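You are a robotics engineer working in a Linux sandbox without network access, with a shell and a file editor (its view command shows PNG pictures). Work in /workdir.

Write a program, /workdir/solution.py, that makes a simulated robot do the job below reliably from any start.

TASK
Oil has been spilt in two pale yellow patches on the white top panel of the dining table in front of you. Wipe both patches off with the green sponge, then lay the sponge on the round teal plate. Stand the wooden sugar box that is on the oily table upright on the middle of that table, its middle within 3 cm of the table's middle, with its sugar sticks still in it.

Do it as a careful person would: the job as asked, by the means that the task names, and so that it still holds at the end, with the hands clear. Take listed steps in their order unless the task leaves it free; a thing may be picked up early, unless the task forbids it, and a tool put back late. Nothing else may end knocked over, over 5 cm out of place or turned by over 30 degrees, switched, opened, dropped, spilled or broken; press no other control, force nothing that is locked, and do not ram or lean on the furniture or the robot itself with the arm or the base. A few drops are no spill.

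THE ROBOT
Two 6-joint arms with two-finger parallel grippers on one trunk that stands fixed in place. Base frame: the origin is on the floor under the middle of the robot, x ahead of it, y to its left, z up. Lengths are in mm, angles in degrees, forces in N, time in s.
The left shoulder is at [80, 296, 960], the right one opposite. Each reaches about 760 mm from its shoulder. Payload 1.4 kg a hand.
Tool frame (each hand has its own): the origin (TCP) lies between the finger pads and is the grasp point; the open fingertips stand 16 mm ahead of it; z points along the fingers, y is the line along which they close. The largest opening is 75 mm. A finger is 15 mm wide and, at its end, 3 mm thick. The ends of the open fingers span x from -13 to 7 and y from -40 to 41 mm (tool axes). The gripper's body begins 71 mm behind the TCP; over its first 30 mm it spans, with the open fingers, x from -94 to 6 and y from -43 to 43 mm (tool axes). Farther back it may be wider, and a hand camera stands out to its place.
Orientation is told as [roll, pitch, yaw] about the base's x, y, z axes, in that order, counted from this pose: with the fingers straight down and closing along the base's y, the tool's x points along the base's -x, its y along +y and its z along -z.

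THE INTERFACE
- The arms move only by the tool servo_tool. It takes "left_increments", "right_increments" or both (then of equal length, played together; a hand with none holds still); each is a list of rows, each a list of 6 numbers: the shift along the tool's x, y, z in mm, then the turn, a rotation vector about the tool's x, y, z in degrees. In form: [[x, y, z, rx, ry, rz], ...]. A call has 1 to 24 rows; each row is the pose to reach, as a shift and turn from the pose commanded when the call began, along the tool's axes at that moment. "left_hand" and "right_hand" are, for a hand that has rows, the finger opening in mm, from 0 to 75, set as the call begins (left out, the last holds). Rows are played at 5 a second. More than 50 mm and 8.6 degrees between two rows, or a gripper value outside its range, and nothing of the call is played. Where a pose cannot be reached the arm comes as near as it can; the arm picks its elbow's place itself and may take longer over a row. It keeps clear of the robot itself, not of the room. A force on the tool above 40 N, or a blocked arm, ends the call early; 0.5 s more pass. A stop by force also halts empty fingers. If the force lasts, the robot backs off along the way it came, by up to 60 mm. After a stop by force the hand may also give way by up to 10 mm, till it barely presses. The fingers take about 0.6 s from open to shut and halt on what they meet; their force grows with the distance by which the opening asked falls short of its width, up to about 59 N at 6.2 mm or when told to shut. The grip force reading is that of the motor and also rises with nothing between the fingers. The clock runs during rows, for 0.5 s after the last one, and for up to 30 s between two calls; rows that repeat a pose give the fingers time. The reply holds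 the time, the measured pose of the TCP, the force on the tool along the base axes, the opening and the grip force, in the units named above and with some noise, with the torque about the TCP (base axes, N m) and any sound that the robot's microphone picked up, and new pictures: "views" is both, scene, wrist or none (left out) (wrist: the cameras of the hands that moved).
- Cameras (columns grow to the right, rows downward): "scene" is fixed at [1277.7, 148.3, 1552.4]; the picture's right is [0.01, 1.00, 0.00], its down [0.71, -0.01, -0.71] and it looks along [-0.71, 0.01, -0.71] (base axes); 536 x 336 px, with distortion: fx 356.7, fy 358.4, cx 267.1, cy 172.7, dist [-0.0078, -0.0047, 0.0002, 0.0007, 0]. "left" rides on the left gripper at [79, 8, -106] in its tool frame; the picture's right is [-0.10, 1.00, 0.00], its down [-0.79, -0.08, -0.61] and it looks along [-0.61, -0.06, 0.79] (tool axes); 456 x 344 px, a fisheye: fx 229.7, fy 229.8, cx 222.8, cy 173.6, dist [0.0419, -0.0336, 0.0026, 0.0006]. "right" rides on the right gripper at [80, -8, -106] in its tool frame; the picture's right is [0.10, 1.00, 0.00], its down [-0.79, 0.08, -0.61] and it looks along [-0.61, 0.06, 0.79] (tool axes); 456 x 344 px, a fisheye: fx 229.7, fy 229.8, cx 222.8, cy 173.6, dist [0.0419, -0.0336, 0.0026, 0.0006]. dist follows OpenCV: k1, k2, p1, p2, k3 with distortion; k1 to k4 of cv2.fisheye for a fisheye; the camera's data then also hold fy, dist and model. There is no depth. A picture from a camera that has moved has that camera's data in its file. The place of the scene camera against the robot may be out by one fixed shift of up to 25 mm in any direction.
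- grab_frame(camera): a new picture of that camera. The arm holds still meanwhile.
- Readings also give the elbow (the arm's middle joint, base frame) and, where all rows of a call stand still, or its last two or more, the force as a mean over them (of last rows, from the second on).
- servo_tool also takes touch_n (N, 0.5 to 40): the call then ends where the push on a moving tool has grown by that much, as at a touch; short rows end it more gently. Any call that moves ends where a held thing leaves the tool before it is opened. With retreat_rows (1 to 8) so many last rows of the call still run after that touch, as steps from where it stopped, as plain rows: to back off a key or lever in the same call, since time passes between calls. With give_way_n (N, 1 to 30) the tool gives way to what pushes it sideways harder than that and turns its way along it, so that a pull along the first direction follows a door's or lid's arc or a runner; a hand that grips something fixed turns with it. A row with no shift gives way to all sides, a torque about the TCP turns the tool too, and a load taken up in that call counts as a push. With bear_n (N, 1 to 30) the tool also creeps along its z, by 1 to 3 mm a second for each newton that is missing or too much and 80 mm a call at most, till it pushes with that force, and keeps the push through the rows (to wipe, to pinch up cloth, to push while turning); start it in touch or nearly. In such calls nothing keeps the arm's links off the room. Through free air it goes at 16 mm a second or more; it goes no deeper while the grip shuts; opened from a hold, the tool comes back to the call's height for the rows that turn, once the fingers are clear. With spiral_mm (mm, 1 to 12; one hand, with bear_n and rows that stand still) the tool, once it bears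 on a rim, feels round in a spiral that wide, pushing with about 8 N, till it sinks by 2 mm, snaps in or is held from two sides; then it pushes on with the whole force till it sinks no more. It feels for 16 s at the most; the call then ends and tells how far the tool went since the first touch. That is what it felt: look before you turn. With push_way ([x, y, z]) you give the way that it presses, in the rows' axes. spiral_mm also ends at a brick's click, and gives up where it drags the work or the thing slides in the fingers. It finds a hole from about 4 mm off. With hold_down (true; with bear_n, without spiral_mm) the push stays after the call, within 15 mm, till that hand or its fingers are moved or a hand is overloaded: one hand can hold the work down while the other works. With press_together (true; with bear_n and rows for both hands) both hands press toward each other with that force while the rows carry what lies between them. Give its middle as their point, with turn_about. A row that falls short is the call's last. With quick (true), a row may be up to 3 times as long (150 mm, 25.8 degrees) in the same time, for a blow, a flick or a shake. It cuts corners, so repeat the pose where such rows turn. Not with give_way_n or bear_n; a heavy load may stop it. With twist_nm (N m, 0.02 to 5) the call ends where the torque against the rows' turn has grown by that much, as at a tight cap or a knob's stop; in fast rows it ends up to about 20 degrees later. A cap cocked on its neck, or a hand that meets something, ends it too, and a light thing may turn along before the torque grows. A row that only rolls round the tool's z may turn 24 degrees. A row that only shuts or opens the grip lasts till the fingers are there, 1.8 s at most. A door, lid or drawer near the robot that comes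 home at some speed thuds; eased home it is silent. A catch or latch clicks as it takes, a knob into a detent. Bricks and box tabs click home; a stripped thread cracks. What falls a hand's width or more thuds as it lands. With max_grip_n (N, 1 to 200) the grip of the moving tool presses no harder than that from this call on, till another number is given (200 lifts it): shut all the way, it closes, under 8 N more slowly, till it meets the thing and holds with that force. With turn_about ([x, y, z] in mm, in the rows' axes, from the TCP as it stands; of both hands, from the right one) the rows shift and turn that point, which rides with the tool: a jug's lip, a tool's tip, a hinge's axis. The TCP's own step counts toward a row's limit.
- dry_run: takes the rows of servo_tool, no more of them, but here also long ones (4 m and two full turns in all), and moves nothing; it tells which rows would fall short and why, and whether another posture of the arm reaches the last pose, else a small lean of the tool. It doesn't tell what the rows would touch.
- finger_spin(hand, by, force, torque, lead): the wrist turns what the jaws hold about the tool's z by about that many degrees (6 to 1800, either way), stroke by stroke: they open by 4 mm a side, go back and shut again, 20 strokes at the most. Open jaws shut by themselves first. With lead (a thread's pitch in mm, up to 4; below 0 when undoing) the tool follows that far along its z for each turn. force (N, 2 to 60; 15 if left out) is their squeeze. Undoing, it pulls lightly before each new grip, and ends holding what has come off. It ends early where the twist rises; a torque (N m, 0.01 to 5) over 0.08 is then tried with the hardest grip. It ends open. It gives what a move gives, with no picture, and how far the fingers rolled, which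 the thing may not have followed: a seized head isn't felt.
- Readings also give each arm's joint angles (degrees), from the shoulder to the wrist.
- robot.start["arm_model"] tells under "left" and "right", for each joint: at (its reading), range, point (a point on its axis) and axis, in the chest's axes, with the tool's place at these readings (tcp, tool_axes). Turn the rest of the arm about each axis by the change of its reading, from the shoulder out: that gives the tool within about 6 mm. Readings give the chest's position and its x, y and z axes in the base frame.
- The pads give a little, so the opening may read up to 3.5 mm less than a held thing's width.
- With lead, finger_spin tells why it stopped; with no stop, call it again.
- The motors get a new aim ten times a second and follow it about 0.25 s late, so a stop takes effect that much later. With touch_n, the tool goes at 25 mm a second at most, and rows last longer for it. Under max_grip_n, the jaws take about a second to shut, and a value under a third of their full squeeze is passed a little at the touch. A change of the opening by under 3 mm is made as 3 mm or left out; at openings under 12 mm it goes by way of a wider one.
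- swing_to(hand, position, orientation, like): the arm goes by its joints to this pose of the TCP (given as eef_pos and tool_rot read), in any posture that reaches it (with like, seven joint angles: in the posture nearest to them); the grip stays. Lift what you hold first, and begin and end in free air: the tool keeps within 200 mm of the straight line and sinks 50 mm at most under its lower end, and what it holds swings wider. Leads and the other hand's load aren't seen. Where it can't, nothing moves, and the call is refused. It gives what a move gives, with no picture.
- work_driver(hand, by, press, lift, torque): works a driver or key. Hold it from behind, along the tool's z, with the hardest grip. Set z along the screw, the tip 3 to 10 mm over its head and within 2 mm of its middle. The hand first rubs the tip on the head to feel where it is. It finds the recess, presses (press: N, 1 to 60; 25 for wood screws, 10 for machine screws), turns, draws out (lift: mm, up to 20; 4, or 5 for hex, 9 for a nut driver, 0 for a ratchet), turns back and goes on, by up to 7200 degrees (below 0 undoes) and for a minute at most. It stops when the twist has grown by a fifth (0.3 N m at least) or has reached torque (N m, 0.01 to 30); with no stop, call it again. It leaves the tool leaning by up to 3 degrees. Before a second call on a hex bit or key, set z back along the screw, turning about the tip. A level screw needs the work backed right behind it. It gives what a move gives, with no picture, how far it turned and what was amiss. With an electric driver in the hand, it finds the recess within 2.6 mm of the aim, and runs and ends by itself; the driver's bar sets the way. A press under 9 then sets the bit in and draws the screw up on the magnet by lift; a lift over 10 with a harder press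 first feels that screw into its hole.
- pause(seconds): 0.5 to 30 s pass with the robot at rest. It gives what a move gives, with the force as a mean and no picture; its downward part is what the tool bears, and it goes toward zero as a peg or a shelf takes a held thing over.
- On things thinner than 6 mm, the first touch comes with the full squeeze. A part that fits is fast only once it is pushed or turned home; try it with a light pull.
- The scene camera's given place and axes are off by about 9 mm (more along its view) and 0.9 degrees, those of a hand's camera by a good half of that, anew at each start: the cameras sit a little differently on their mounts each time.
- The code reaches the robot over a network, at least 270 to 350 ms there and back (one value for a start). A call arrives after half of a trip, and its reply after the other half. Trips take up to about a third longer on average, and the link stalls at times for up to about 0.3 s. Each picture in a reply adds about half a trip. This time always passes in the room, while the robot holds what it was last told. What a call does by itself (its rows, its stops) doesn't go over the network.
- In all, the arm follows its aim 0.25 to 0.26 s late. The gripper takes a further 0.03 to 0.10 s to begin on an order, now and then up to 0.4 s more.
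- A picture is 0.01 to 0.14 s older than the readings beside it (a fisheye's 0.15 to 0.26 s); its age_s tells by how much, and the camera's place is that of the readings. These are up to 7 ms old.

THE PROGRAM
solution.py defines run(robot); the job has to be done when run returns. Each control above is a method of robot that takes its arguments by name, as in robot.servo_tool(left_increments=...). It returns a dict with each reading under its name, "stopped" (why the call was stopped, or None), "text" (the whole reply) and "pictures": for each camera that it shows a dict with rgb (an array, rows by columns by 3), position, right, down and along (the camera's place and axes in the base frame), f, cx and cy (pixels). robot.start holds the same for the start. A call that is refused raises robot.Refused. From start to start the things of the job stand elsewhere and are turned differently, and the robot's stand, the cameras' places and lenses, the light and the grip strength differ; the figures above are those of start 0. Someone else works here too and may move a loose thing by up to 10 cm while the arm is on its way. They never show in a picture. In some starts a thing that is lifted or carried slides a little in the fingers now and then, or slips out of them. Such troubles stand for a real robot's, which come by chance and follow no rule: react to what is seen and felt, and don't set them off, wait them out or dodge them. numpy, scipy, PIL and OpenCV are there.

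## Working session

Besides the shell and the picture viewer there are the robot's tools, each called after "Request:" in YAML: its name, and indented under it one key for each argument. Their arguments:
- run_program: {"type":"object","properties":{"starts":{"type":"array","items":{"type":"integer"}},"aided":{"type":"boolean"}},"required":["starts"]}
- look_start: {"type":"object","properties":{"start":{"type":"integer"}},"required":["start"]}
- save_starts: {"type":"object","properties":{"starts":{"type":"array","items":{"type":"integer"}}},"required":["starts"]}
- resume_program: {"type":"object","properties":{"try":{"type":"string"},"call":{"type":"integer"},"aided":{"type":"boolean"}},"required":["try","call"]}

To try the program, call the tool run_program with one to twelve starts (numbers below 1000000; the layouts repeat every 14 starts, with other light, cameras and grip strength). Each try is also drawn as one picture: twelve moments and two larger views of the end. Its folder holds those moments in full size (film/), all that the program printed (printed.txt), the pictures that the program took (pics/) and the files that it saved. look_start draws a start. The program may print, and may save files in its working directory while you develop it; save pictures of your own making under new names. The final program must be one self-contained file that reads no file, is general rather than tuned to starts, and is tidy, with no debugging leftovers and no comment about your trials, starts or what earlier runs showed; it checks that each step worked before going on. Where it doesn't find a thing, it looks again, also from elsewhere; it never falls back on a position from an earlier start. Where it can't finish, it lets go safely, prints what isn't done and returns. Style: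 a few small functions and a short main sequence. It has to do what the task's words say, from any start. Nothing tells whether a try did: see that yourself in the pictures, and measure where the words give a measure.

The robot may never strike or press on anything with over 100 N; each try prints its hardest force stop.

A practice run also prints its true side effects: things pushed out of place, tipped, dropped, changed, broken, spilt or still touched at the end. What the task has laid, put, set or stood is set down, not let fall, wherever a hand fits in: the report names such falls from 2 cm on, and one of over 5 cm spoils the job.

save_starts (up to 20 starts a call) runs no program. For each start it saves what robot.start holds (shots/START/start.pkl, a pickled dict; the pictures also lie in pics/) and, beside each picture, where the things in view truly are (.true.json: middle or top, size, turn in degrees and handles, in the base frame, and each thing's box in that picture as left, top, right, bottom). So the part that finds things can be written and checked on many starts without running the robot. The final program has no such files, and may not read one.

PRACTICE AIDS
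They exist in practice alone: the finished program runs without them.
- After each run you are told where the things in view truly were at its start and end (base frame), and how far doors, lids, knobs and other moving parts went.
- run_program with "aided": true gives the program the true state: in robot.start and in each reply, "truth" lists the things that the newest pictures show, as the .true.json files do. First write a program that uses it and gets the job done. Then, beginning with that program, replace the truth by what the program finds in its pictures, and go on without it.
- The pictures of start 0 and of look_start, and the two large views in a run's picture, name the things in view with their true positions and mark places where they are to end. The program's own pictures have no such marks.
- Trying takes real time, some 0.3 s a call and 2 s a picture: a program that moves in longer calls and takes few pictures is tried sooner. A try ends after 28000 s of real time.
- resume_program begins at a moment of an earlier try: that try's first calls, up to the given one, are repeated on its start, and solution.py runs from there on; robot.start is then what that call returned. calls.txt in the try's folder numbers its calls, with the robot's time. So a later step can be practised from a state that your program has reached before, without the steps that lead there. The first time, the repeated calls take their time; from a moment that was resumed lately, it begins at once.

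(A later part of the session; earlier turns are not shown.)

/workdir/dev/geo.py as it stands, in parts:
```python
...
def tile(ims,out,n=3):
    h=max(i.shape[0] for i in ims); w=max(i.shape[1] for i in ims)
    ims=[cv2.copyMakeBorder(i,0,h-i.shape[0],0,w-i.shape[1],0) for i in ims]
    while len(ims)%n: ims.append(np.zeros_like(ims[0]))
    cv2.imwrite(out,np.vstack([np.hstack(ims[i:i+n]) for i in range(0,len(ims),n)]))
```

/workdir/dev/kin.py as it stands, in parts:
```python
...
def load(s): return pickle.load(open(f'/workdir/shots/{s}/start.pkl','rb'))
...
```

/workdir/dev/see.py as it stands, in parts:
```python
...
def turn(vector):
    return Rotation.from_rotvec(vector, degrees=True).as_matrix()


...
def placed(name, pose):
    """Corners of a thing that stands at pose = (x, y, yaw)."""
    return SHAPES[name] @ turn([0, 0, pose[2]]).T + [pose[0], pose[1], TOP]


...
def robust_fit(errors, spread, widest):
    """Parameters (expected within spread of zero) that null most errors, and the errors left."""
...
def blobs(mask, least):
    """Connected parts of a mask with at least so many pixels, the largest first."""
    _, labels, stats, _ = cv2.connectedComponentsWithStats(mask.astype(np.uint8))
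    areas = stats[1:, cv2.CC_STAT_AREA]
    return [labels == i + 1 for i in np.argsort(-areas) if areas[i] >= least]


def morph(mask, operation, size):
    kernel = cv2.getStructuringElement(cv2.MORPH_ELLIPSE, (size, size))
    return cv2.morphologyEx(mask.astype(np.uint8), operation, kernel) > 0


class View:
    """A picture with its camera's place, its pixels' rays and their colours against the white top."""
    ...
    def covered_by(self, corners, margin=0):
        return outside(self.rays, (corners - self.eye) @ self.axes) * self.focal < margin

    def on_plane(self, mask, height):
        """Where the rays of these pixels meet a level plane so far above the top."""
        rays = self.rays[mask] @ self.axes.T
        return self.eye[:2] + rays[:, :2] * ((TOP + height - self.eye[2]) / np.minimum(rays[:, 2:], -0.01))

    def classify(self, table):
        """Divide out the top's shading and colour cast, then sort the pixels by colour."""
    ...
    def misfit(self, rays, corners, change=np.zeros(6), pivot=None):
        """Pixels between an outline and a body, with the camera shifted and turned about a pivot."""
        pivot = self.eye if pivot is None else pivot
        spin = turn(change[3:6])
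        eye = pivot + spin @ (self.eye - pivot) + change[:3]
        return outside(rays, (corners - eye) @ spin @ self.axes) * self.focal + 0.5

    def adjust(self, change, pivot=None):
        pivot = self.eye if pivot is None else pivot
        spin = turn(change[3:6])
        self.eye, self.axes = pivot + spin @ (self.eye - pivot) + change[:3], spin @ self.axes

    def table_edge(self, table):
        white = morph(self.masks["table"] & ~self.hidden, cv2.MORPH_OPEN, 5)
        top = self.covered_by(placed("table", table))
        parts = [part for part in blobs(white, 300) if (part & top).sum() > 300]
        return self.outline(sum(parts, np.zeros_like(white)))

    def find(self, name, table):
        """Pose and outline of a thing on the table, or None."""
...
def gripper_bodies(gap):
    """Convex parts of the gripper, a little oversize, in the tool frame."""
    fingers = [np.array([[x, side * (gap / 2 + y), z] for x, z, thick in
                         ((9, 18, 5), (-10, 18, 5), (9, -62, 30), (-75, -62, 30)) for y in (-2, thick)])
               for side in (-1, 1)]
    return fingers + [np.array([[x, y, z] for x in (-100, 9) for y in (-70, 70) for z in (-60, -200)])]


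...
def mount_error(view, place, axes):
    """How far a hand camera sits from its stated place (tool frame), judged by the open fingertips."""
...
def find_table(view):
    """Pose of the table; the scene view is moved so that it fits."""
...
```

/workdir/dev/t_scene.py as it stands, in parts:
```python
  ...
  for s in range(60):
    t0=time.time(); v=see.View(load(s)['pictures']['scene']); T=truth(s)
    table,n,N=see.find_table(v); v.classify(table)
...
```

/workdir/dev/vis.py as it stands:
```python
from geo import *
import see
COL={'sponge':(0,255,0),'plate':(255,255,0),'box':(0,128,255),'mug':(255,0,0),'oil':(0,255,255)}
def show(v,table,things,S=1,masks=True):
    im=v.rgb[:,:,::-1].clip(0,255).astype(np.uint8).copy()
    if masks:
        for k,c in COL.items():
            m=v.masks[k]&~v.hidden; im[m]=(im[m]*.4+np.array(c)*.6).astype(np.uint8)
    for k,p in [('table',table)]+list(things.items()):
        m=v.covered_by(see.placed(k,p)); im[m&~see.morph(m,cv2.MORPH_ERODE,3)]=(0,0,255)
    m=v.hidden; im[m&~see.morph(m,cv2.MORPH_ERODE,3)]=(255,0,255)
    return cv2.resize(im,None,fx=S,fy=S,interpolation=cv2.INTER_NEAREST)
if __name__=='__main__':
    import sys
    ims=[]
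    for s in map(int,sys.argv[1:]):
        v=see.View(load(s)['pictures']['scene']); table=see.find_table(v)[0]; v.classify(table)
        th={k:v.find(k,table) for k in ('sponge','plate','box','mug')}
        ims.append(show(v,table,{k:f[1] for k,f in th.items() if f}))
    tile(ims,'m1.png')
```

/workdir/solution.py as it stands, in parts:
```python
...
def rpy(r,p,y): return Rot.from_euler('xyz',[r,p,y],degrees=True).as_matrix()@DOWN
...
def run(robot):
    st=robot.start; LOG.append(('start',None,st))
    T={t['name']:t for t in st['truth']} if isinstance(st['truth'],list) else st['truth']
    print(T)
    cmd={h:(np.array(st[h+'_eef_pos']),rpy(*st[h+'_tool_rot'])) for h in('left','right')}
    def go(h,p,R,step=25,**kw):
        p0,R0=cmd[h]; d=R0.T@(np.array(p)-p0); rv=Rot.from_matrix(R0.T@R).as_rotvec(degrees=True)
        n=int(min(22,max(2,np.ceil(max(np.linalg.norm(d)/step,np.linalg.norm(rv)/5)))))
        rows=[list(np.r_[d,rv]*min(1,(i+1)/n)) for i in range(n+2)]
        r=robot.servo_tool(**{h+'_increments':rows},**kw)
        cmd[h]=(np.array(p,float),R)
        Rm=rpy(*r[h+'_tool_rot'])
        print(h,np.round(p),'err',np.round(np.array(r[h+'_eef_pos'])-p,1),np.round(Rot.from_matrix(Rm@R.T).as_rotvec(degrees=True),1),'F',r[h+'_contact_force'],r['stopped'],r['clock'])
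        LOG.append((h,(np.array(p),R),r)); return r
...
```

```bash
cd /workdir/dev; cat > rec.py <<'E'


# ---------------------------------------------------------------- recorder (development only)
import pickle as _pickle, traceback as _tb
_run = run


class _Rec:
    def __init__(self, robot):
        self._r, self.start, self.Refused, self.log = robot, robot.start, robot.Refused, [("start", {}, robot.start)]

    def __getattr__(self, name):
        def call(**kw):
            reply = getattr(self._r, name)(**kw)
            self.log.append((name, kw, reply))
            return reply
        return call


def run(robot):
    rec = _Rec(robot)
    try:
        _run(rec)
    except Exception:
        print(_tb.format_exc())
    finally:
        _pickle.dump(rec.log, open("log.pkl", "wb"))
E
cat > exp1.py <<'E'


def tool_axes(roll, pitch, yaw):
    return Rotation.from_euler("xyz", [roll, pitch, yaw], degrees=True).as_matrix() @ np.diag([-1.0, 1.0, -1.0])


class Arm:
    def __init__(self, robot, side, table):
        self.robot, self.side, self.table = robot, side, table
        self.shift, self.twist, self.mount, self.known = np.zeros(3), np.eye(3), None, False
        self.note(robot.start)

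    def note(self, reply):
        self.reply = reply
        self.read_place = np.array(reply[self.side + "_eef_pos"])
        self.read_axes = tool_axes(*reply[self.side + "_tool_rot"])
        self.gap = reply[self.side + "_finger_gap"]

    @property
    def place(self):
        return self.read_place + self.shift

    @property
    def axes(self):
        return self.twist @ self.read_axes

    def rows(self, place, axes, step):
        row = np.r_[self.read_axes.T @ (place - self.place), Rotation.from_matrix(self.axes.T @ axes).as_rotvec(degrees=True)]
        n = int(np.clip(np.ceil(max(np.linalg.norm(row[:3]) / step, np.linalg.norm(row[3:]) / 5)), 1, 22))
        return [row * i / n for i in range(1, n + 1)]

    def play(self, rows, gap=None, **options):
        if gap is not None:
            options[self.side + "_hand"] = gap
        self.note(self.robot.servo_tool(**{self.side + "_increments": np.round(rows, 2).tolist()}, **options))
        extra = [l for l in self.reply["text"].split("\n") if not l.startswith(("left_", "right_", "clock", "chest", "right joints", "left joints"))]
        r = self.reply
        print(f"  {r['clock']} {self.side} at {self.place.round(1)} F {r[self.side+'_contact_force']} gap {self.gap} grip {r[self.side+'_grip_force']}", r["stopped"], extra, options)

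    def move(self, place, axes, within=None, step=25, **options):
        for i in range(4):
            self.play(self.rows(np.array(place, float), axes, step), **options)
            if within is None or np.linalg.norm(self.place - place) < within or self.reply["stopped"]:
                break

    def look(self, name=None):
        reply = self.robot.grab_frame(camera=self.side)
        view = View(reply["pictures"][self.side])
        if self.gap > 74:
            m = mount_error(view, self.read_place, self.read_axes)
            print("mount", m)
            if self.mount is None:
                self.mount = m
        view.eye += self.read_axes @ (np.zeros(3) if self.mount is None else self.mount)
        for body in gripper_bodies(self.gap):
            view.hidden |= view.covered_by(body @ self.read_axes.T + self.read_place)
        view.adjust(np.r_[self.shift, Rotation.from_matrix(self.twist).as_rotvec(degrees=True)], self.read_place)
        view.classify(self.table)
        edge, corners = view.table_edge(self.table), placed("table", self.table)
        spread = [4] * 3 + [1] * 3 if self.known else [15, 15, 6, 3, 3, 3]
        x, e = robust_fit(lambda x: view.misfit(edge, corners, x, self.place), spread, 8 if self.known else 30)
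        view.adjust(x, self.place)
        self.shift, self.twist, self.known = self.shift + x[:3], turn(x[3:]) @ self.twist, True
        view.classify(self.table)
        f = view.find(name, self.table) if name else None
        print("look", x.round(1), (abs(e) < 2).sum(), len(e), "shift", self.shift.round(1), Rotation.from_matrix(self.twist).as_rotvec(degrees=True).round(1), f and (round(f[0], 2), f[1].round(1), round(f[3], 1)))
        if f:
            x, e = robust_fit(lambda x: np.r_[view.misfit(edge, corners, x, self.place), view.misfit(f[2], placed(name, f[1] + x[6:9]), x, self.place) - x[9]], [4] * 3 + [1] * 3 + [20, 20, 10, 0.7], 5)
            view.adjust(x, self.place)
            self.shift, self.twist = self.shift + x[:3], turn(x[3:6]) @ self.twist
            print("  joint", x.round(1), (f[1] + x[6:9]).round(1))
            return f[1] + x[6:9]


def run(robot):
    np.set_printoptions(suppress=True, linewidth=150)
    scene = View(robot.start["pictures"]["scene"])
    table = find_table(scene)[0]
    scene.classify(table)
    sponge = scene.find("sponge", table)[1]
    top = scene.covered_by(placed("table", table), -3)
    patches = [scene.on_plane(b, 0).mean(0) for b in blobs(morph(scene.masks["oil"] & top, cv2.MORPH_OPEN, 3), 30)[:2]]
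    patches.sort(key=lambda p: -p[0])
    print(table, sponge, patches)
    R = Arm(robot, "right", table)
    R.move([sponge[0] - 60, sponge[1], 950], tool_axes(0, -5, 0))
    R.move([sponge[0] + 10, sponge[1], 920], tool_axes(0, -12, 0))
    R.look("sponge")
    ax = lambda yaw: tool_axes(0, -38, yaw)
    R.move([sponge[0] - 10, sponge[1], 850], ax(0))
    s = R.look("sponge"); s[2] = (s[2] + 90) % 180 - 90
    R.move([s[0], s[1], 808], ax(s[2]), within=3)
    s = R.look("sponge"); s[2] = (s[2] + 90) % 180 - 90
    R.move([s[0], s[1], 808], ax(s[2]), within=2)
    R.move([s[0], s[1], 775], ax(s[2]), within=2, step=8)
    R.look("sponge")
    R.play([np.zeros(6)] * 5, gap=0)
    R.look()
    R.move([s[0], s[1], 805], ax(s[2]), within=3, step=10)
    R.look()
    for k, p in enumerate(patches):
        yaw = np.degrees(np.arctan2(p[1] + 300, p[0] - 60))
        side = turn([0, 0, yaw])[:, 1]
        c = np.r_[p, 805]
        R.move(c - 45 * side, ax(yaw), within=3)
        R.look()
        down = lambda: (R.read_axes.T @ [0, 0, -1]).round(3).tolist()
        if k == 0:
            R.move(c - 45 * side - [0, 0, 50], ax(yaw), step=4, touch_n=5)
        else:
            for i in range(10):
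                R.play([np.r_[np.array(down()) * 5, 0, 0, 0]] * 2)
            R.play([np.r_[np.array(down()) * -12, 0, 0, 0]] * 2)
        R.play([np.zeros(6)] * 3)
        for j in range(3):
            R.play([np.zeros(6)] * 5, bear_n=5, push_way=down())
            d = R.read_axes.T @ side * (90 if j % 2 == 0 else -90)
            R.play([np.r_[d * i / 8, 0, 0, 0] for i in range(1, 9)], bear_n=5, push_way=down())
            R.play([np.zeros(6)] * 3)
            robot.grab_frame(camera="scene")
            R.look()
        R.play(R.rows(R.place + [0, 0, 35], R.axes, 10))
    R.move([400, -200, 810], ax(10))
    robot.grab_frame(camera="scene")
    R.move([400, -200, 765], ax(10), step=4, touch_n=5)
    R.play([np.zeros(6)] * 5, gap=75)
    R.move([380, -200, 880], ax(10), step=10)
    R.look("sponge")
    R.move([330, -200, 930], tool_axes(0, -15, 10))
    R.look("sponge")
    robot.grab_frame(camera="scene")
E
cat see.py exp1.py rec.py > ../solution.py
```

```text
(no output)
```

Request:
run_program:
  starts: [1]
  aided: true

```text
start 1: the program ran to its end; ended at 123 s after 83 calls; force stops 0; side effects: none; picture: runs/005_start1/film.png
truly, at the start (base frame, mm): sponge middle [450.0, -150.0, 766.0]; teal plate middle [355.0, 168.0, 758.0], turned 19.0 degrees; wooden sugar box middle [606.0, 164.0, 777.0], turned 0.0 degrees; first dining table top [605.0, 40.0, 750.0], turned 0.0 degrees; sugar stick middle [606.0, 189.0, 759.0], turned 0.0 degrees; sugar stick middle [606.0, 164.0, 759.0], turned 0.0 degrees; sugar stick middle [606.0, 139.0, 759.0], turned 0.0 degrees
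truly, at the end (base frame, mm): sponge middle [414.0, -252.0, 766.0]; teal plate middle [355.0, 168.0, 758.0], turned 19.0 degrees; wooden sugar box middle [606.0, 164.0, 777.0], turned 0.0 degrees; first dining table top [605.0, 40.0, 750.0], turned 0.0 degrees; sugar stick middle [606.0, 189.0, 759.0], turned 0.0 degrees; sugar stick middle [606.0, 164.0, 759.0], turned 0.0 degrees; sugar stick middle [606.0, 139.0, 759.0], turned 0.0 degrees
0.724, -0.108, 0.681]}
  91.1 right at [452.7  16.8 769.1] F [-0.2, -2.6, 5.1] gap 6.4 grip 14.7 None [] {}
look [-0.2  0.7  4.5  3.6 -0.   0.1] 246 1779 shift [  0.9  -4.3 -17.3] [-2.  -0.8  2.2] None
  94.0 right at [454.1  19.9 771.9] F [-0.7, -3.0, 6.0] gap 6.4 grip 14.3 None [] {'bear_n': 5, 'push_way': [0.752, -0.073, 0.655]}
  96.5 right at [493.9 -23.2 772.9] F [-6.4, 1.2, 8.1] gap 6.3 grip 13.4 None [] {'bear_n': 5, 'push_way': [0.76, -0.075, 0.645]}
  97.9 right at [494.  -23.2 773. ] F [-5.1, 1.4, 6.9] gap 6.3 grip 13.7 None [] {}
look [-0.2  0.1 -3.   1.2 -0.2  0.1] 242 1321 shift [  0.7  -4.3 -20.3] [-0.9 -1.   2.3] None
  100.7 right at [494.4 -22.6 769.4] F [-3.4, 1.0, 7.1] gap 6.3 grip 13.6 None [] {'bear_n': 5, 'push_way': [0.774, -0.142, 0.617]}
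  103.2 right at [473.4  19.8 765.2] F [0.5, -5.6, 8.7] gap 6.4 grip 14.7 None [] {'bear_n': 5, 'push_way': [0.777, -0.143, 0.613]}
  104.6 right at [473.4  19.9 765.2] F [-0.5, -5.8, 8.3] gap 6.4 grip 14.5 None [] {}
look [ 0.  -0.  -1.2 -0.8 -1.4  0.1] 142 1019 shift [  0.7  -4.3 -21.6] [-1.7 -2.4  2.4] None
  107.3 right at [460.6  21.5 771.5] F [0.3, -1.6, 0.1] gap 6.4 grip 14.9 None [] {}
  110.1 right at [ 392.4 -197.1  803. ] F [5.0, 3.7, -2.2] gap 6.4 grip 14.4 None [] {}
  113.6 right at [ 399.5 -198.2  775.2] F [-1.5, -0.2, -0.2] gap 6.3 grip 13.3 stopped in row 10 (right hand): the force on the tool changed by as much as was asked; the commanded pose now lies on the row's line, as far along as the tool got ["stopped in row 10 (right hand): the force on the tool changed by as much as was asked; the commanded pose now lies on the row's line, as far along as the tool got"] {'touch_n': 5}
  115.8 right at [ 400.6 -196.5  776.5] F [-0.3, 0.9, -0.7] gap 74.8 grip 0.1 None [] {'right_hand': 75}
  118.8 right at [ 376.8 -202.6  874.3] F [-3.8, -2.9, -3.3] gap 74.9 grip 0.1 None [] {}
mount [ 1.76376801 -1.38455771 -2.49385404]
look [-0.1 -5.3  2.1 -0.5  0.9  0.3] 93 700 shift [  0.6  -9.6 -19.4] [-2.2 -1.6  2.7] (np.float64(0.8), array([ 407.3, -252.6,  -87. ]), np.float64(-2.8))
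  joint [-0.2  3.5  7.8 -0.6  0.6  0.1  6.3  2.1  0.3 -1.2] [ 413.6 -250.4  -86.8]
  121.4 right at [ 331.4 -201.4  934.3] F [-2.2, -1.6, -1.8] gap 74.9 grip 0.1 None [] {}
mount None
look [ 3.7 -0.4  1.9  0.8  1.  -0.9] 346 763 shift [ 4.1 -6.5 -9.8] [-1.9 -0.   2. ] (np.float64(0.92), array([ 413.3, -250.1,   91.5]), np.float64(-0.9))
  joint [ 1.4  0.7  2.3 -0.1  0.5 -0.1  0.9  0.3 -0.1 -0.7] [ 414.2 -249.8   91.4]
```

```bash
cd /workdir; cut -c1-230 runs/005_start1/printed.txt | head -90
```

```text
[612.9375067   42.78006585  -0.18210869] [ 457.18665859 -145.6009287     0.75555348] [array([604.54680344, -66.29444347]), array([453.86184438, -18.04304918])]
  3.8 right at [ 396.6 -146.5  950.1] F [-0.1, -0.9, -0.6] gap 75.0 grip 0.1 None [] {}
  5.5 right at [ 463.2 -143.2  922.7] F [-7.7, -3.3, -2.8] gap 75.0 grip 0.1 None [] {}
mount [ 0.72936257 -1.3961435  -2.79649803]
look [ -0.1 -18.3   4.2   2.4   1.7   2. ] 217 955 shift [ -0.1 -18.3   4.2] [2.4 1.7 2. ] (np.float64(0.9), array([ 449.5, -153.7,   -0.5]), np.float64(1.4))
  joint [ 0.1 -1.2 -1.5  0.1 -0.1  0.1 -0.2 -1.   0.1  1.1] [ 449.3 -154.8   -0.4]
  8.2 right at [ 452.  -147.9  843.5] F [7.3, 3.5, -1.5] gap 75.0 grip 0.0 None [] {}
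mount [ 0.83125518 -1.33274864 -3.02537057]
look [-0.1 -0.2 -5.1 -2.5  0.4 -1.3] 208 1016 shift [ -0.2 -19.8  -2.4] [0.  2.  0.7] (np.float64(0.8), array([ 443.3, -159.8,   -1. ]), np.float64(0.3))
  joint [-0.2  0.7 -1.2 -0.4 -0.6  0.2 -0.2  0.2  0.4 -0.1] [ 443.2 -159.6   -0.7]
  10.2 right at [ 442.6 -159.2  810.3] F [2.3, 2.3, -0.1] gap 75.0 grip 0.1 None [] {}
mount None
look [-0.   1.2 -6.6 -1.9  0.9 -0.9] 144 406 shift [ -0.4 -17.9 -10.3] [-2.3  2.4 -0.1] (np.float64(0.33), array([ 425.8, -178.1,   87.9]), np.float64(-1.7))
  joint [-0.1  5.6  3.1 -0.3  0.2 -0.5  3.2  6.2 -0.2 -0.8] [ 429.  -171.9   87.7]
  15.4 right at [ 428.5 -171.6  810. ] F [-4.1, 1.8, 0.9] gap 75.0 grip 0.0 None [] {}
  16.4 right at [ 428.6 -171.9  807.7] F [-3.1, 0.5, 2.3] gap 75.0 grip 0.0 None [] {}
  18.3 right at [ 436.2 -170.2  785.1] F [-1.1, 0.3, 3.7] gap 74.9 grip 0.1 None [] {}
  19.6 right at [ 435.3 -168.4  779.3] F [-2.1, 0.3, 4.8] gap 75.0 grip 0.1 None [] {}
  20.8 right at [ 433.4 -170.2  778.7] F [-3.1, 0.1, 7.3] gap 75.0 grip 0.1 None [] {}
  21.9 right at [ 432.1 -169.9  777.4] F [-4.3, -0.5, 6.5] gap 75.0 grip 0.0 None [] {}
mount None
look [-0.9 -0.1  4.1  1.1 -2.3  0.5] 282 762 shift [ -1.5 -12.4  -3.1] [-1.5  0.3 -0.1] (np.float64(0.47), array([ 448. , -164.1,   -5.1]), np.float64(0.5))
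  joint [-2.8 -0.1 -0.9  0.1 -0.1  0.1 -2.8 -1.9  0.2  0.1] [ 445.2 -166.    -4.8]
  29.4 right at [ 424.2 -169.5  781.4] F [-0.2, -1.3, 7.9] gap 8.0 grip 23.8 None [] {'right_hand': 0}
look [ 0.   0.8  5.2  0.9 -1.5 -0.8] 247 789 shift [ -4.3 -11.7   1.1] [-0.5 -1.4 -0.8] None
  31.2 right at [ 421.4 -172.2  793.4] F [-4.5, 0.0, 3.8] gap 6.6 grip 15.4 None [] {}
  32.4 right at [ 423.7 -173.6  797.2] F [3.8, 0.3, -1.0] gap 6.6 grip 15.5 None [] {}
  33.4 right at [ 425.  -174.3  800.6] F [4.2, 1.1, -1.9] gap 6.4 grip 14.9 None [] {}
  34.5 right at [ 427.1 -173.6  803.4] F [-1.6, 0.5, -1.0] gap 6.4 grip 15.2 None [] {}
look [ 0.5 -0.  -6.9 -0.6  2.   0.9] 221 680 shift [ -3.7 -11.7  -5.8] [-1.1  0.7  0.2] None
  38.7 right at [ 628.  -113.7  816.6] F [-9.6, -4.1, 0.8] gap 6.4 grip 15.7 None [] {}
  39.7 right at [ 623.2 -106.5  806.5] F [-2.0, -1.0, 0.4] gap 6.4 grip 15.2 None [] {}
look [ 2.3  4.6 -7.7 -2.5 -0.7  1.3] 267 955 shift [ -1.4  -7.1 -13.4] [-3.6 -0.1  1.5] None
  41.9 right at [ 625.2 -101.2  796.1] F [-2.9, -1.2, -1.1] gap 6.4 grip 14.8 stopped in row 4 (right hand): the force on the tool changed by as much as was asked; the commanded pose now lies on the row's line, as far along as the
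  43.8 right at [ 625.3 -101.2  797.4] F [-4.5, -1.3, 0.3] gap 6.4 grip 15.6 None [] {}
  45.7 right at [ 627.9 -100.   794.4] F [3.8, 0.3, 2.3] gap 6.4 grip 14.7 None [] {'bear_n': 5, 'push_way': [0.629, -0.019, 0.777]}
  48.1 right at [602.7 -26.1 780.1] F [-4.9, -4.0, 3.8] gap 6.4 grip 14.9 None [] {'bear_n': 5, 'push_way': [0.64, -0.019, 0.768]}
  49.5 right at [602.7 -26.  780.2] F [-4.9, -4.7, 4.2] gap 6.4 grip 14.4 None [] {}
look [ 0.9  0.4 -5.5 -2.8  0.4  0.4] 115 1303 shift [ -0.5  -6.7 -18.9] [-6.4  0.4  1.9] None
  52.4 right at [605.5 -23.2 772.3] F [-3.8, -3.5, 5.9] gap 6.4 grip 14.6 None [] {'bear_n': 5, 'push_way': [0.664, 0.003, 0.748]}
  54.8 right at [635.8 -70.1 773. ] F [-6.9, 0.7, 6.1] gap 6.3 grip 14.2 None [] {'bear_n': 5, 'push_way': [0.672, -0.0, 0.741]}
  56.2 right at [636.  -70.2 773.1] F [-6.9, 1.2, 6.1] gap 6.3 grip 13.5 None [] {}
look [ 0.5  0.7 -2.6 -0.4 -0.1  0.2] 207 1066 shift [ -0.1  -6.  -21.5] [-6.8  0.3  2.1] None
  59.1 right at [638.2 -69.2 769.4] F [-6.2, 0.8, 7.1] gap 6.3 grip 14.4 None [] {'bear_n': 5, 'push_way': [0.701, -0.061, 0.711]}
  61.5 right at [627.6 -28.3 765.5] F [-7.9, -7.9, 7.0] gap 6.4 grip 14.8 None [] {'bear_n': 5, 'push_way': [0.705, -0.061, 0.707]}
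  63.0 right at [627.9 -27.8 765.4] F [-4.3, -5.0, 6.6] gap 6.4 grip 14.0 None [] {}
look [ 0.6  0.6 -2.7 -1.5  0.4  0.3] 224 833 shift [  0.6  -5.3 -24.3] [-8.3  0.6  2.4] None
  65.6 right at [620.8 -24.5 769.1] F [-6.3, -5.3, 1.2] gap 6.4 grip 14.4 None [] {}
  67.6 right at [463.  -49.7 796.8] F [6.0, 1.5, -2.0] gap 6.4 grip 14.7 None [] {}
  68.8 right at [476.1 -52.8 803.3] F [2.5, 2.4, -1.3] gap 6.4 grip 14.3 None [] {}
  69.9 right at [479.  -54.7 803.8] F [3.0, 1.3, -2.4] gap 6.4 grip 14.6 None [] {}
look [ 0.5  0.3  2.4  2.8 -1.3 -0.2] 133 1123 shift [  1.1  -5.  -21.9] [-5.6 -0.7  2.1] None
  71.7 right at [481.9 -53.6 807.1] F [2.6, 2.1, 0.5] gap 6.4 grip 14.6 None [] {}
  72.9 right at [483.8 -53.1 807.5] F [-0.8, 0.7, 1.9] gap 6.4 grip 15.1 None [] {}
  74.1 right at [484.4 -52.9 805. ] F [-0.5, 0.0, 2.5] gap 6.4 grip 14.4 None [] {}
  75.3 right at [484.6 -52.4 799. ] F [-0.9, 0.3, 2.4] gap 6.4 grip 14.6 None [] {}
  76.5 right at [485.5 -52.2 795.1] F [-0.3, 0.5, 2.4] gap 6.4 grip 14.4 None [] {}
  77.9 right at [486.6 -51.2 791. ] F [0.1, 0.9, 3.3] gap 6.4 grip 14.0 None [] {}
  79.2 right at [486.8 -51.4 786.1] F [0.2, -0.8, 2.5] gap 6.4 grip 14.6 None [] {}
  80.4 right at [487.  -51.  782.8] F [0.2, -0.1, 2.3] gap 6.3 grip 14.5 None [] {}
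  81.6 right at [488.2 -50.5 779.1] F [-0.2, -0.7, 3.6] gap 6.3 grip 14.6 None [] {}
  82.8 right at [489.4 -49.2 776.7] F [0.0, -0.7, 4.1] gap 6.3 grip 13.8 None [] {}
  84.0 right at [487.8 -49.9 777.8] F [1.6, 1.4, -0.8] gap 6.3 grip 13.5 None [] {}
  85.5 right at [487.9 -49.8 777.9] F [1.1, 2.0, -1.4] gap 6.3 grip 14.5 None [] {}
  87.3 right at [490.  -48.8 775.5] F [1.0, 1.3, 3.5] gap 6.3 grip 14.0 None [] {'bear_n': 5, 'push_way': [0.716, -0.108, 0.69]}
  89.7 right at [452.7  16.6 768.9] F [-2.7, -5.7, 6.9] gap 6.4 grip 14.1 None [] {'bear_n': 5, 'push_way': [0.724, -0.108, 0.681]}
  91.1 right at [452.7  16.8 769.1] F [-0.2, -2.6, 5.1] gap 6.4 grip 14.7 None [] {}
look [-0.2  0.7  4.5  3.6 -0.   0.1] 246 1779 shift [  0.9  -4.3 -17.3] [-2.  -0.8  2.2] None
  94.0 right at [454.1  19.9 771.9] F [-0.7, -3.0, 6.0] gap 6.4 grip 14.3 None [] {'bear_n': 5, 'push_way': [0.752, -0.073, 0.655]}
  96.5 right at [493.9 -23.2 772.9] F [-6.4, 1.2, 8.1] gap 6.3 grip 13.4 None [] {'bear_n': 5, 'push_way': [0.76, -0.075, 0.645]}
  97.9 right at [494.  -23.2 773. ] F [-5.1, 1.4, 6.9] gap 6.3 grip 13.7 None [] {}
look [-0.2  0.1 -3.   1.2 -0.2  0.1] 242 1321 shift [  0.7  -4.3 -20.3] [-0.9 -1.   2.3] None
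  100.7 right at [494.4 -22.6 769.4] F [-3.4, 1.0, 7.1] gap 6.3 grip 13.6 None [] {'bear_n': 5, 'push_way': [0.774, -0.142, 0.617]}
  103.2 right at [473.4  19.8 765.2] F [0.5, -5.6, 8.7] gap 6.4 grip 14.7 None [] {'bear_n': 5, 'push_way': [0.777, -0.143, 0.613]}
  104.6 right at [473.4  19.9 765.2] F [-0.5, -5.8, 8.3] gap 6.4 grip 14.5 None [] {}
look [ 0.  -0.  -1.2 -0.8 -1.4  0.1] 142 1019 shift [  0.7  -4.3 -21.6] [-1.7 -2.4  2.4] None
  107.3 right at [460.6  21.5 771.5] F [0.3, -1.6, 0.1] gap 6.4 grip 14.9 None [] {}
  110.1 right at [ 392.4 -197.1  803. ] F [5.0, 3.7, -2.2] gap 6.4 grip 14.4 None [] {}
  113.6 right at [ 399.5 -198.2  775.2] F [-1.5, -0.2, -0.2] gap 6.3 grip 13.3 stopped in row 10 (right hand): the force on the tool changed by as much as was asked; the commanded pose now lies on the row's line, as far along as t
  115.8 right at [ 400.6 -196.5  776.5] F [-0.3, 0.9, -0.7] gap 74.8 grip 0.1 None [] {'right_hand': 75}
  118.8 right at [ 376.8 -202.6  874.3] F [-3.8, -2.9, -3.3] gap 74.9 grip 0.1 None [] {}
mount [ 1.76376801 -1.38455771 -2.49385404]
look [-0.1 -5.3  2.1 -0.5  0.9  0.3] 93 700 shift [  0.6  -9.6 -19.4] [-2.2 -1.6  2.7] (np.float64(0.8), array([ 407.3, -252.6,  -87. ]), np.float64(-2.8))
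  joint [-0.2  3.5  7.8 -0.6  0.6  0.1  6.3  2.1  0.3 -1.2] [ 413.6 -250.4  -86.8]
  121.4 right at [ 331.4 -201.4  934.3] F [-2.2, -1.6, -1.8] gap 74.9 grip 0.1 None [] {}
mount None
look [ 3.7 -0.4  1.9  0.8  1.  -0.9] 346 763 shift [ 4.1 -6.5 -9.8] [-1.9 -0.   2. ] (np.float64(0.92), array([ 413.3, -250.1,   91.5]), np.float64(-0.9))
  joint [ 1.4  0.7  2.3 -0.1  0.5 -0.1  0.9  0.3 -0.1 -0.7] [ 414.2 -249.8   91.4]
```

View /workdir/runs/005_start1/film.png

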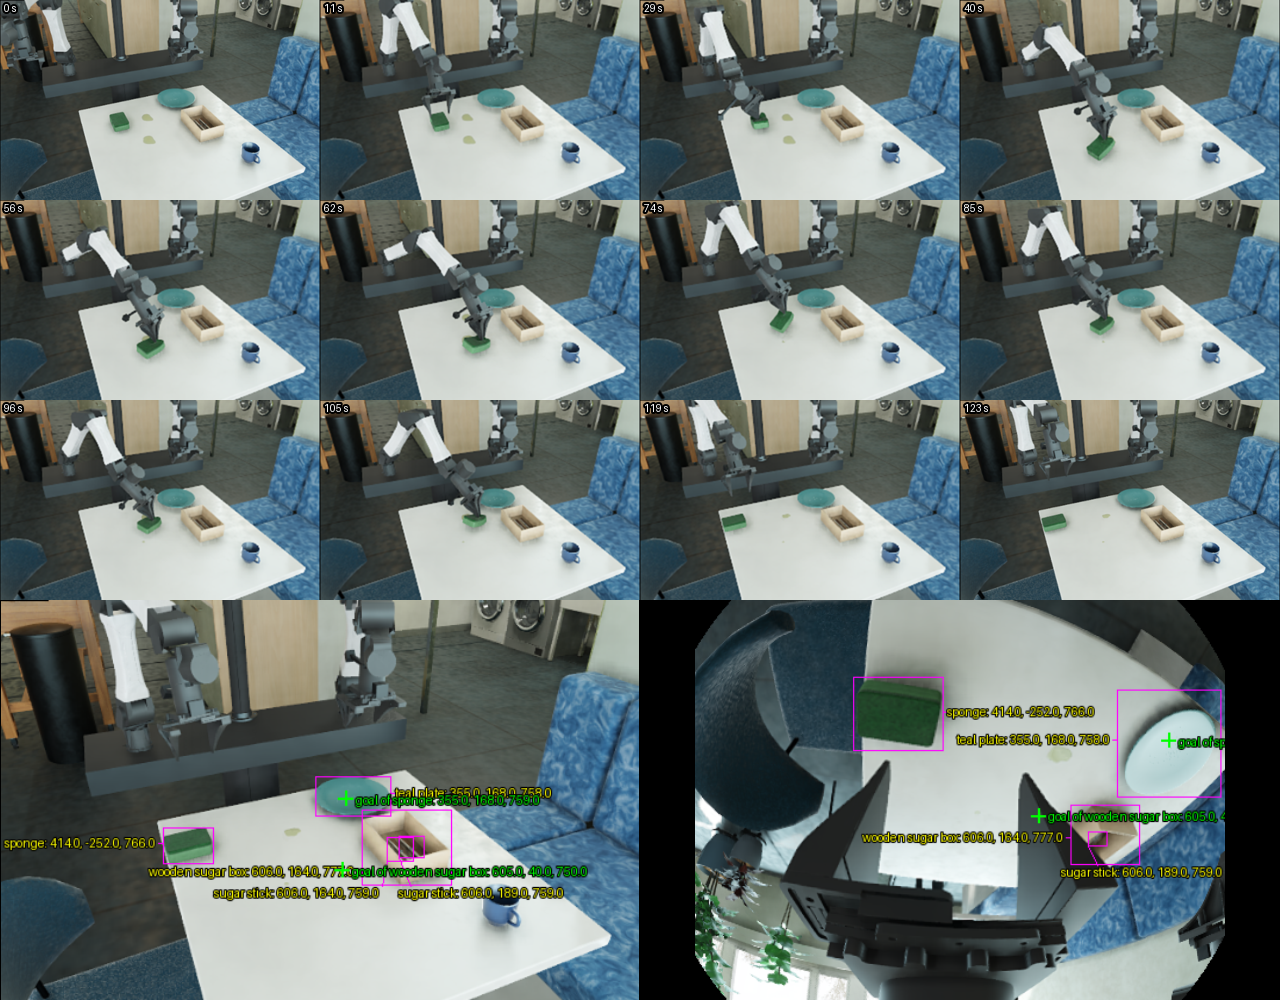

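```bash
cd /workdir/dev; cat > t_wrist0.py <<'E'
from vis import *
L=pickle.load(open('../runs/005_start1/log.pkl','rb'))
print([ (i,n,k.get('camera')) for i,(n,k,r) in enumerate(L) if n=='grab_frame'])
print(L[3][2].keys(), L[3][2]['text'])
table=np.array([612.9,42.8,-0.18]); ims=[]; last=None
for i,(n,k,r) in enumerate(L):
    if 'right_eef_pos' in r: last=r
    if n=='grab_frame' and k['camera']=='right' and len(ims)<6:
        v=see.View(r['pictures']['right']); t=np.array(last['right_eef_pos']); R=rpy(*last['right_tool_rot'])
        print((R.T@(v.eye-t)).round(1))
        for b in see.gripper_bodies(last['right_finger_gap']): v.hidden|=v.covered_by(b@R.T+t)
        v.classify(table); im=show(v,table,{})
        white = see.morph(v.masks["table"] & ~v.hidden, cv2.MORPH_OPEN, 5); im[white&~see.morph(white,cv2.MORPH_ERODE,3)]=(255,255,255)
        im[white]=(im[white]*.7).astype(np.uint8)
        ims.append(im)
tile(ims,'m1.png')
E
python3 t_wrist0.py
```

```text
[(3, 'grab_frame', 'right'), (5, 'grab_frame', 'right'), (7, 'grab_frame', 'right'), (14, 'grab_frame', 'right'), (16, 'grab_frame', 'right'), (21, 'grab_frame', 'right'), (24, 'grab_frame', 'right'), (30, 'grab_frame', 'scene'), (31, 'grab_frame', 'right'), (35, 'grab_frame', 'scene'), (36, 'grab_frame', 'right'), (40, 'grab_frame', 'scene'), (41, 'grab_frame', 'right'), (46, 'grab_frame', 'right'), (62, 'grab_frame', 'scene'), (63, 'grab_frame', 'right'), (67, 'grab_frame', 'scene'), (68, 'grab_frame', 'right'), (72, 'grab_frame', 'scene'), (73, 'grab_frame', 'right'), (76, 'grab_frame', 'scene'), (80, 'grab_frame', 'right'), (82, 'grab_frame', 'right'), (83, 'grab_frame', 'scene')]
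dict_keys(['stopped', 'text', 'taken', 'truth', 'pictures']) taken
[  78.8   -7.4 -107.3]
[  78.4   -7.7 -106.8]
[  78.4   -7.2 -107. ]
[  78.6   -8.3 -107.1]
[  78.3   -8.1 -107.1]
[  78.3   -8.9 -107.1]
```

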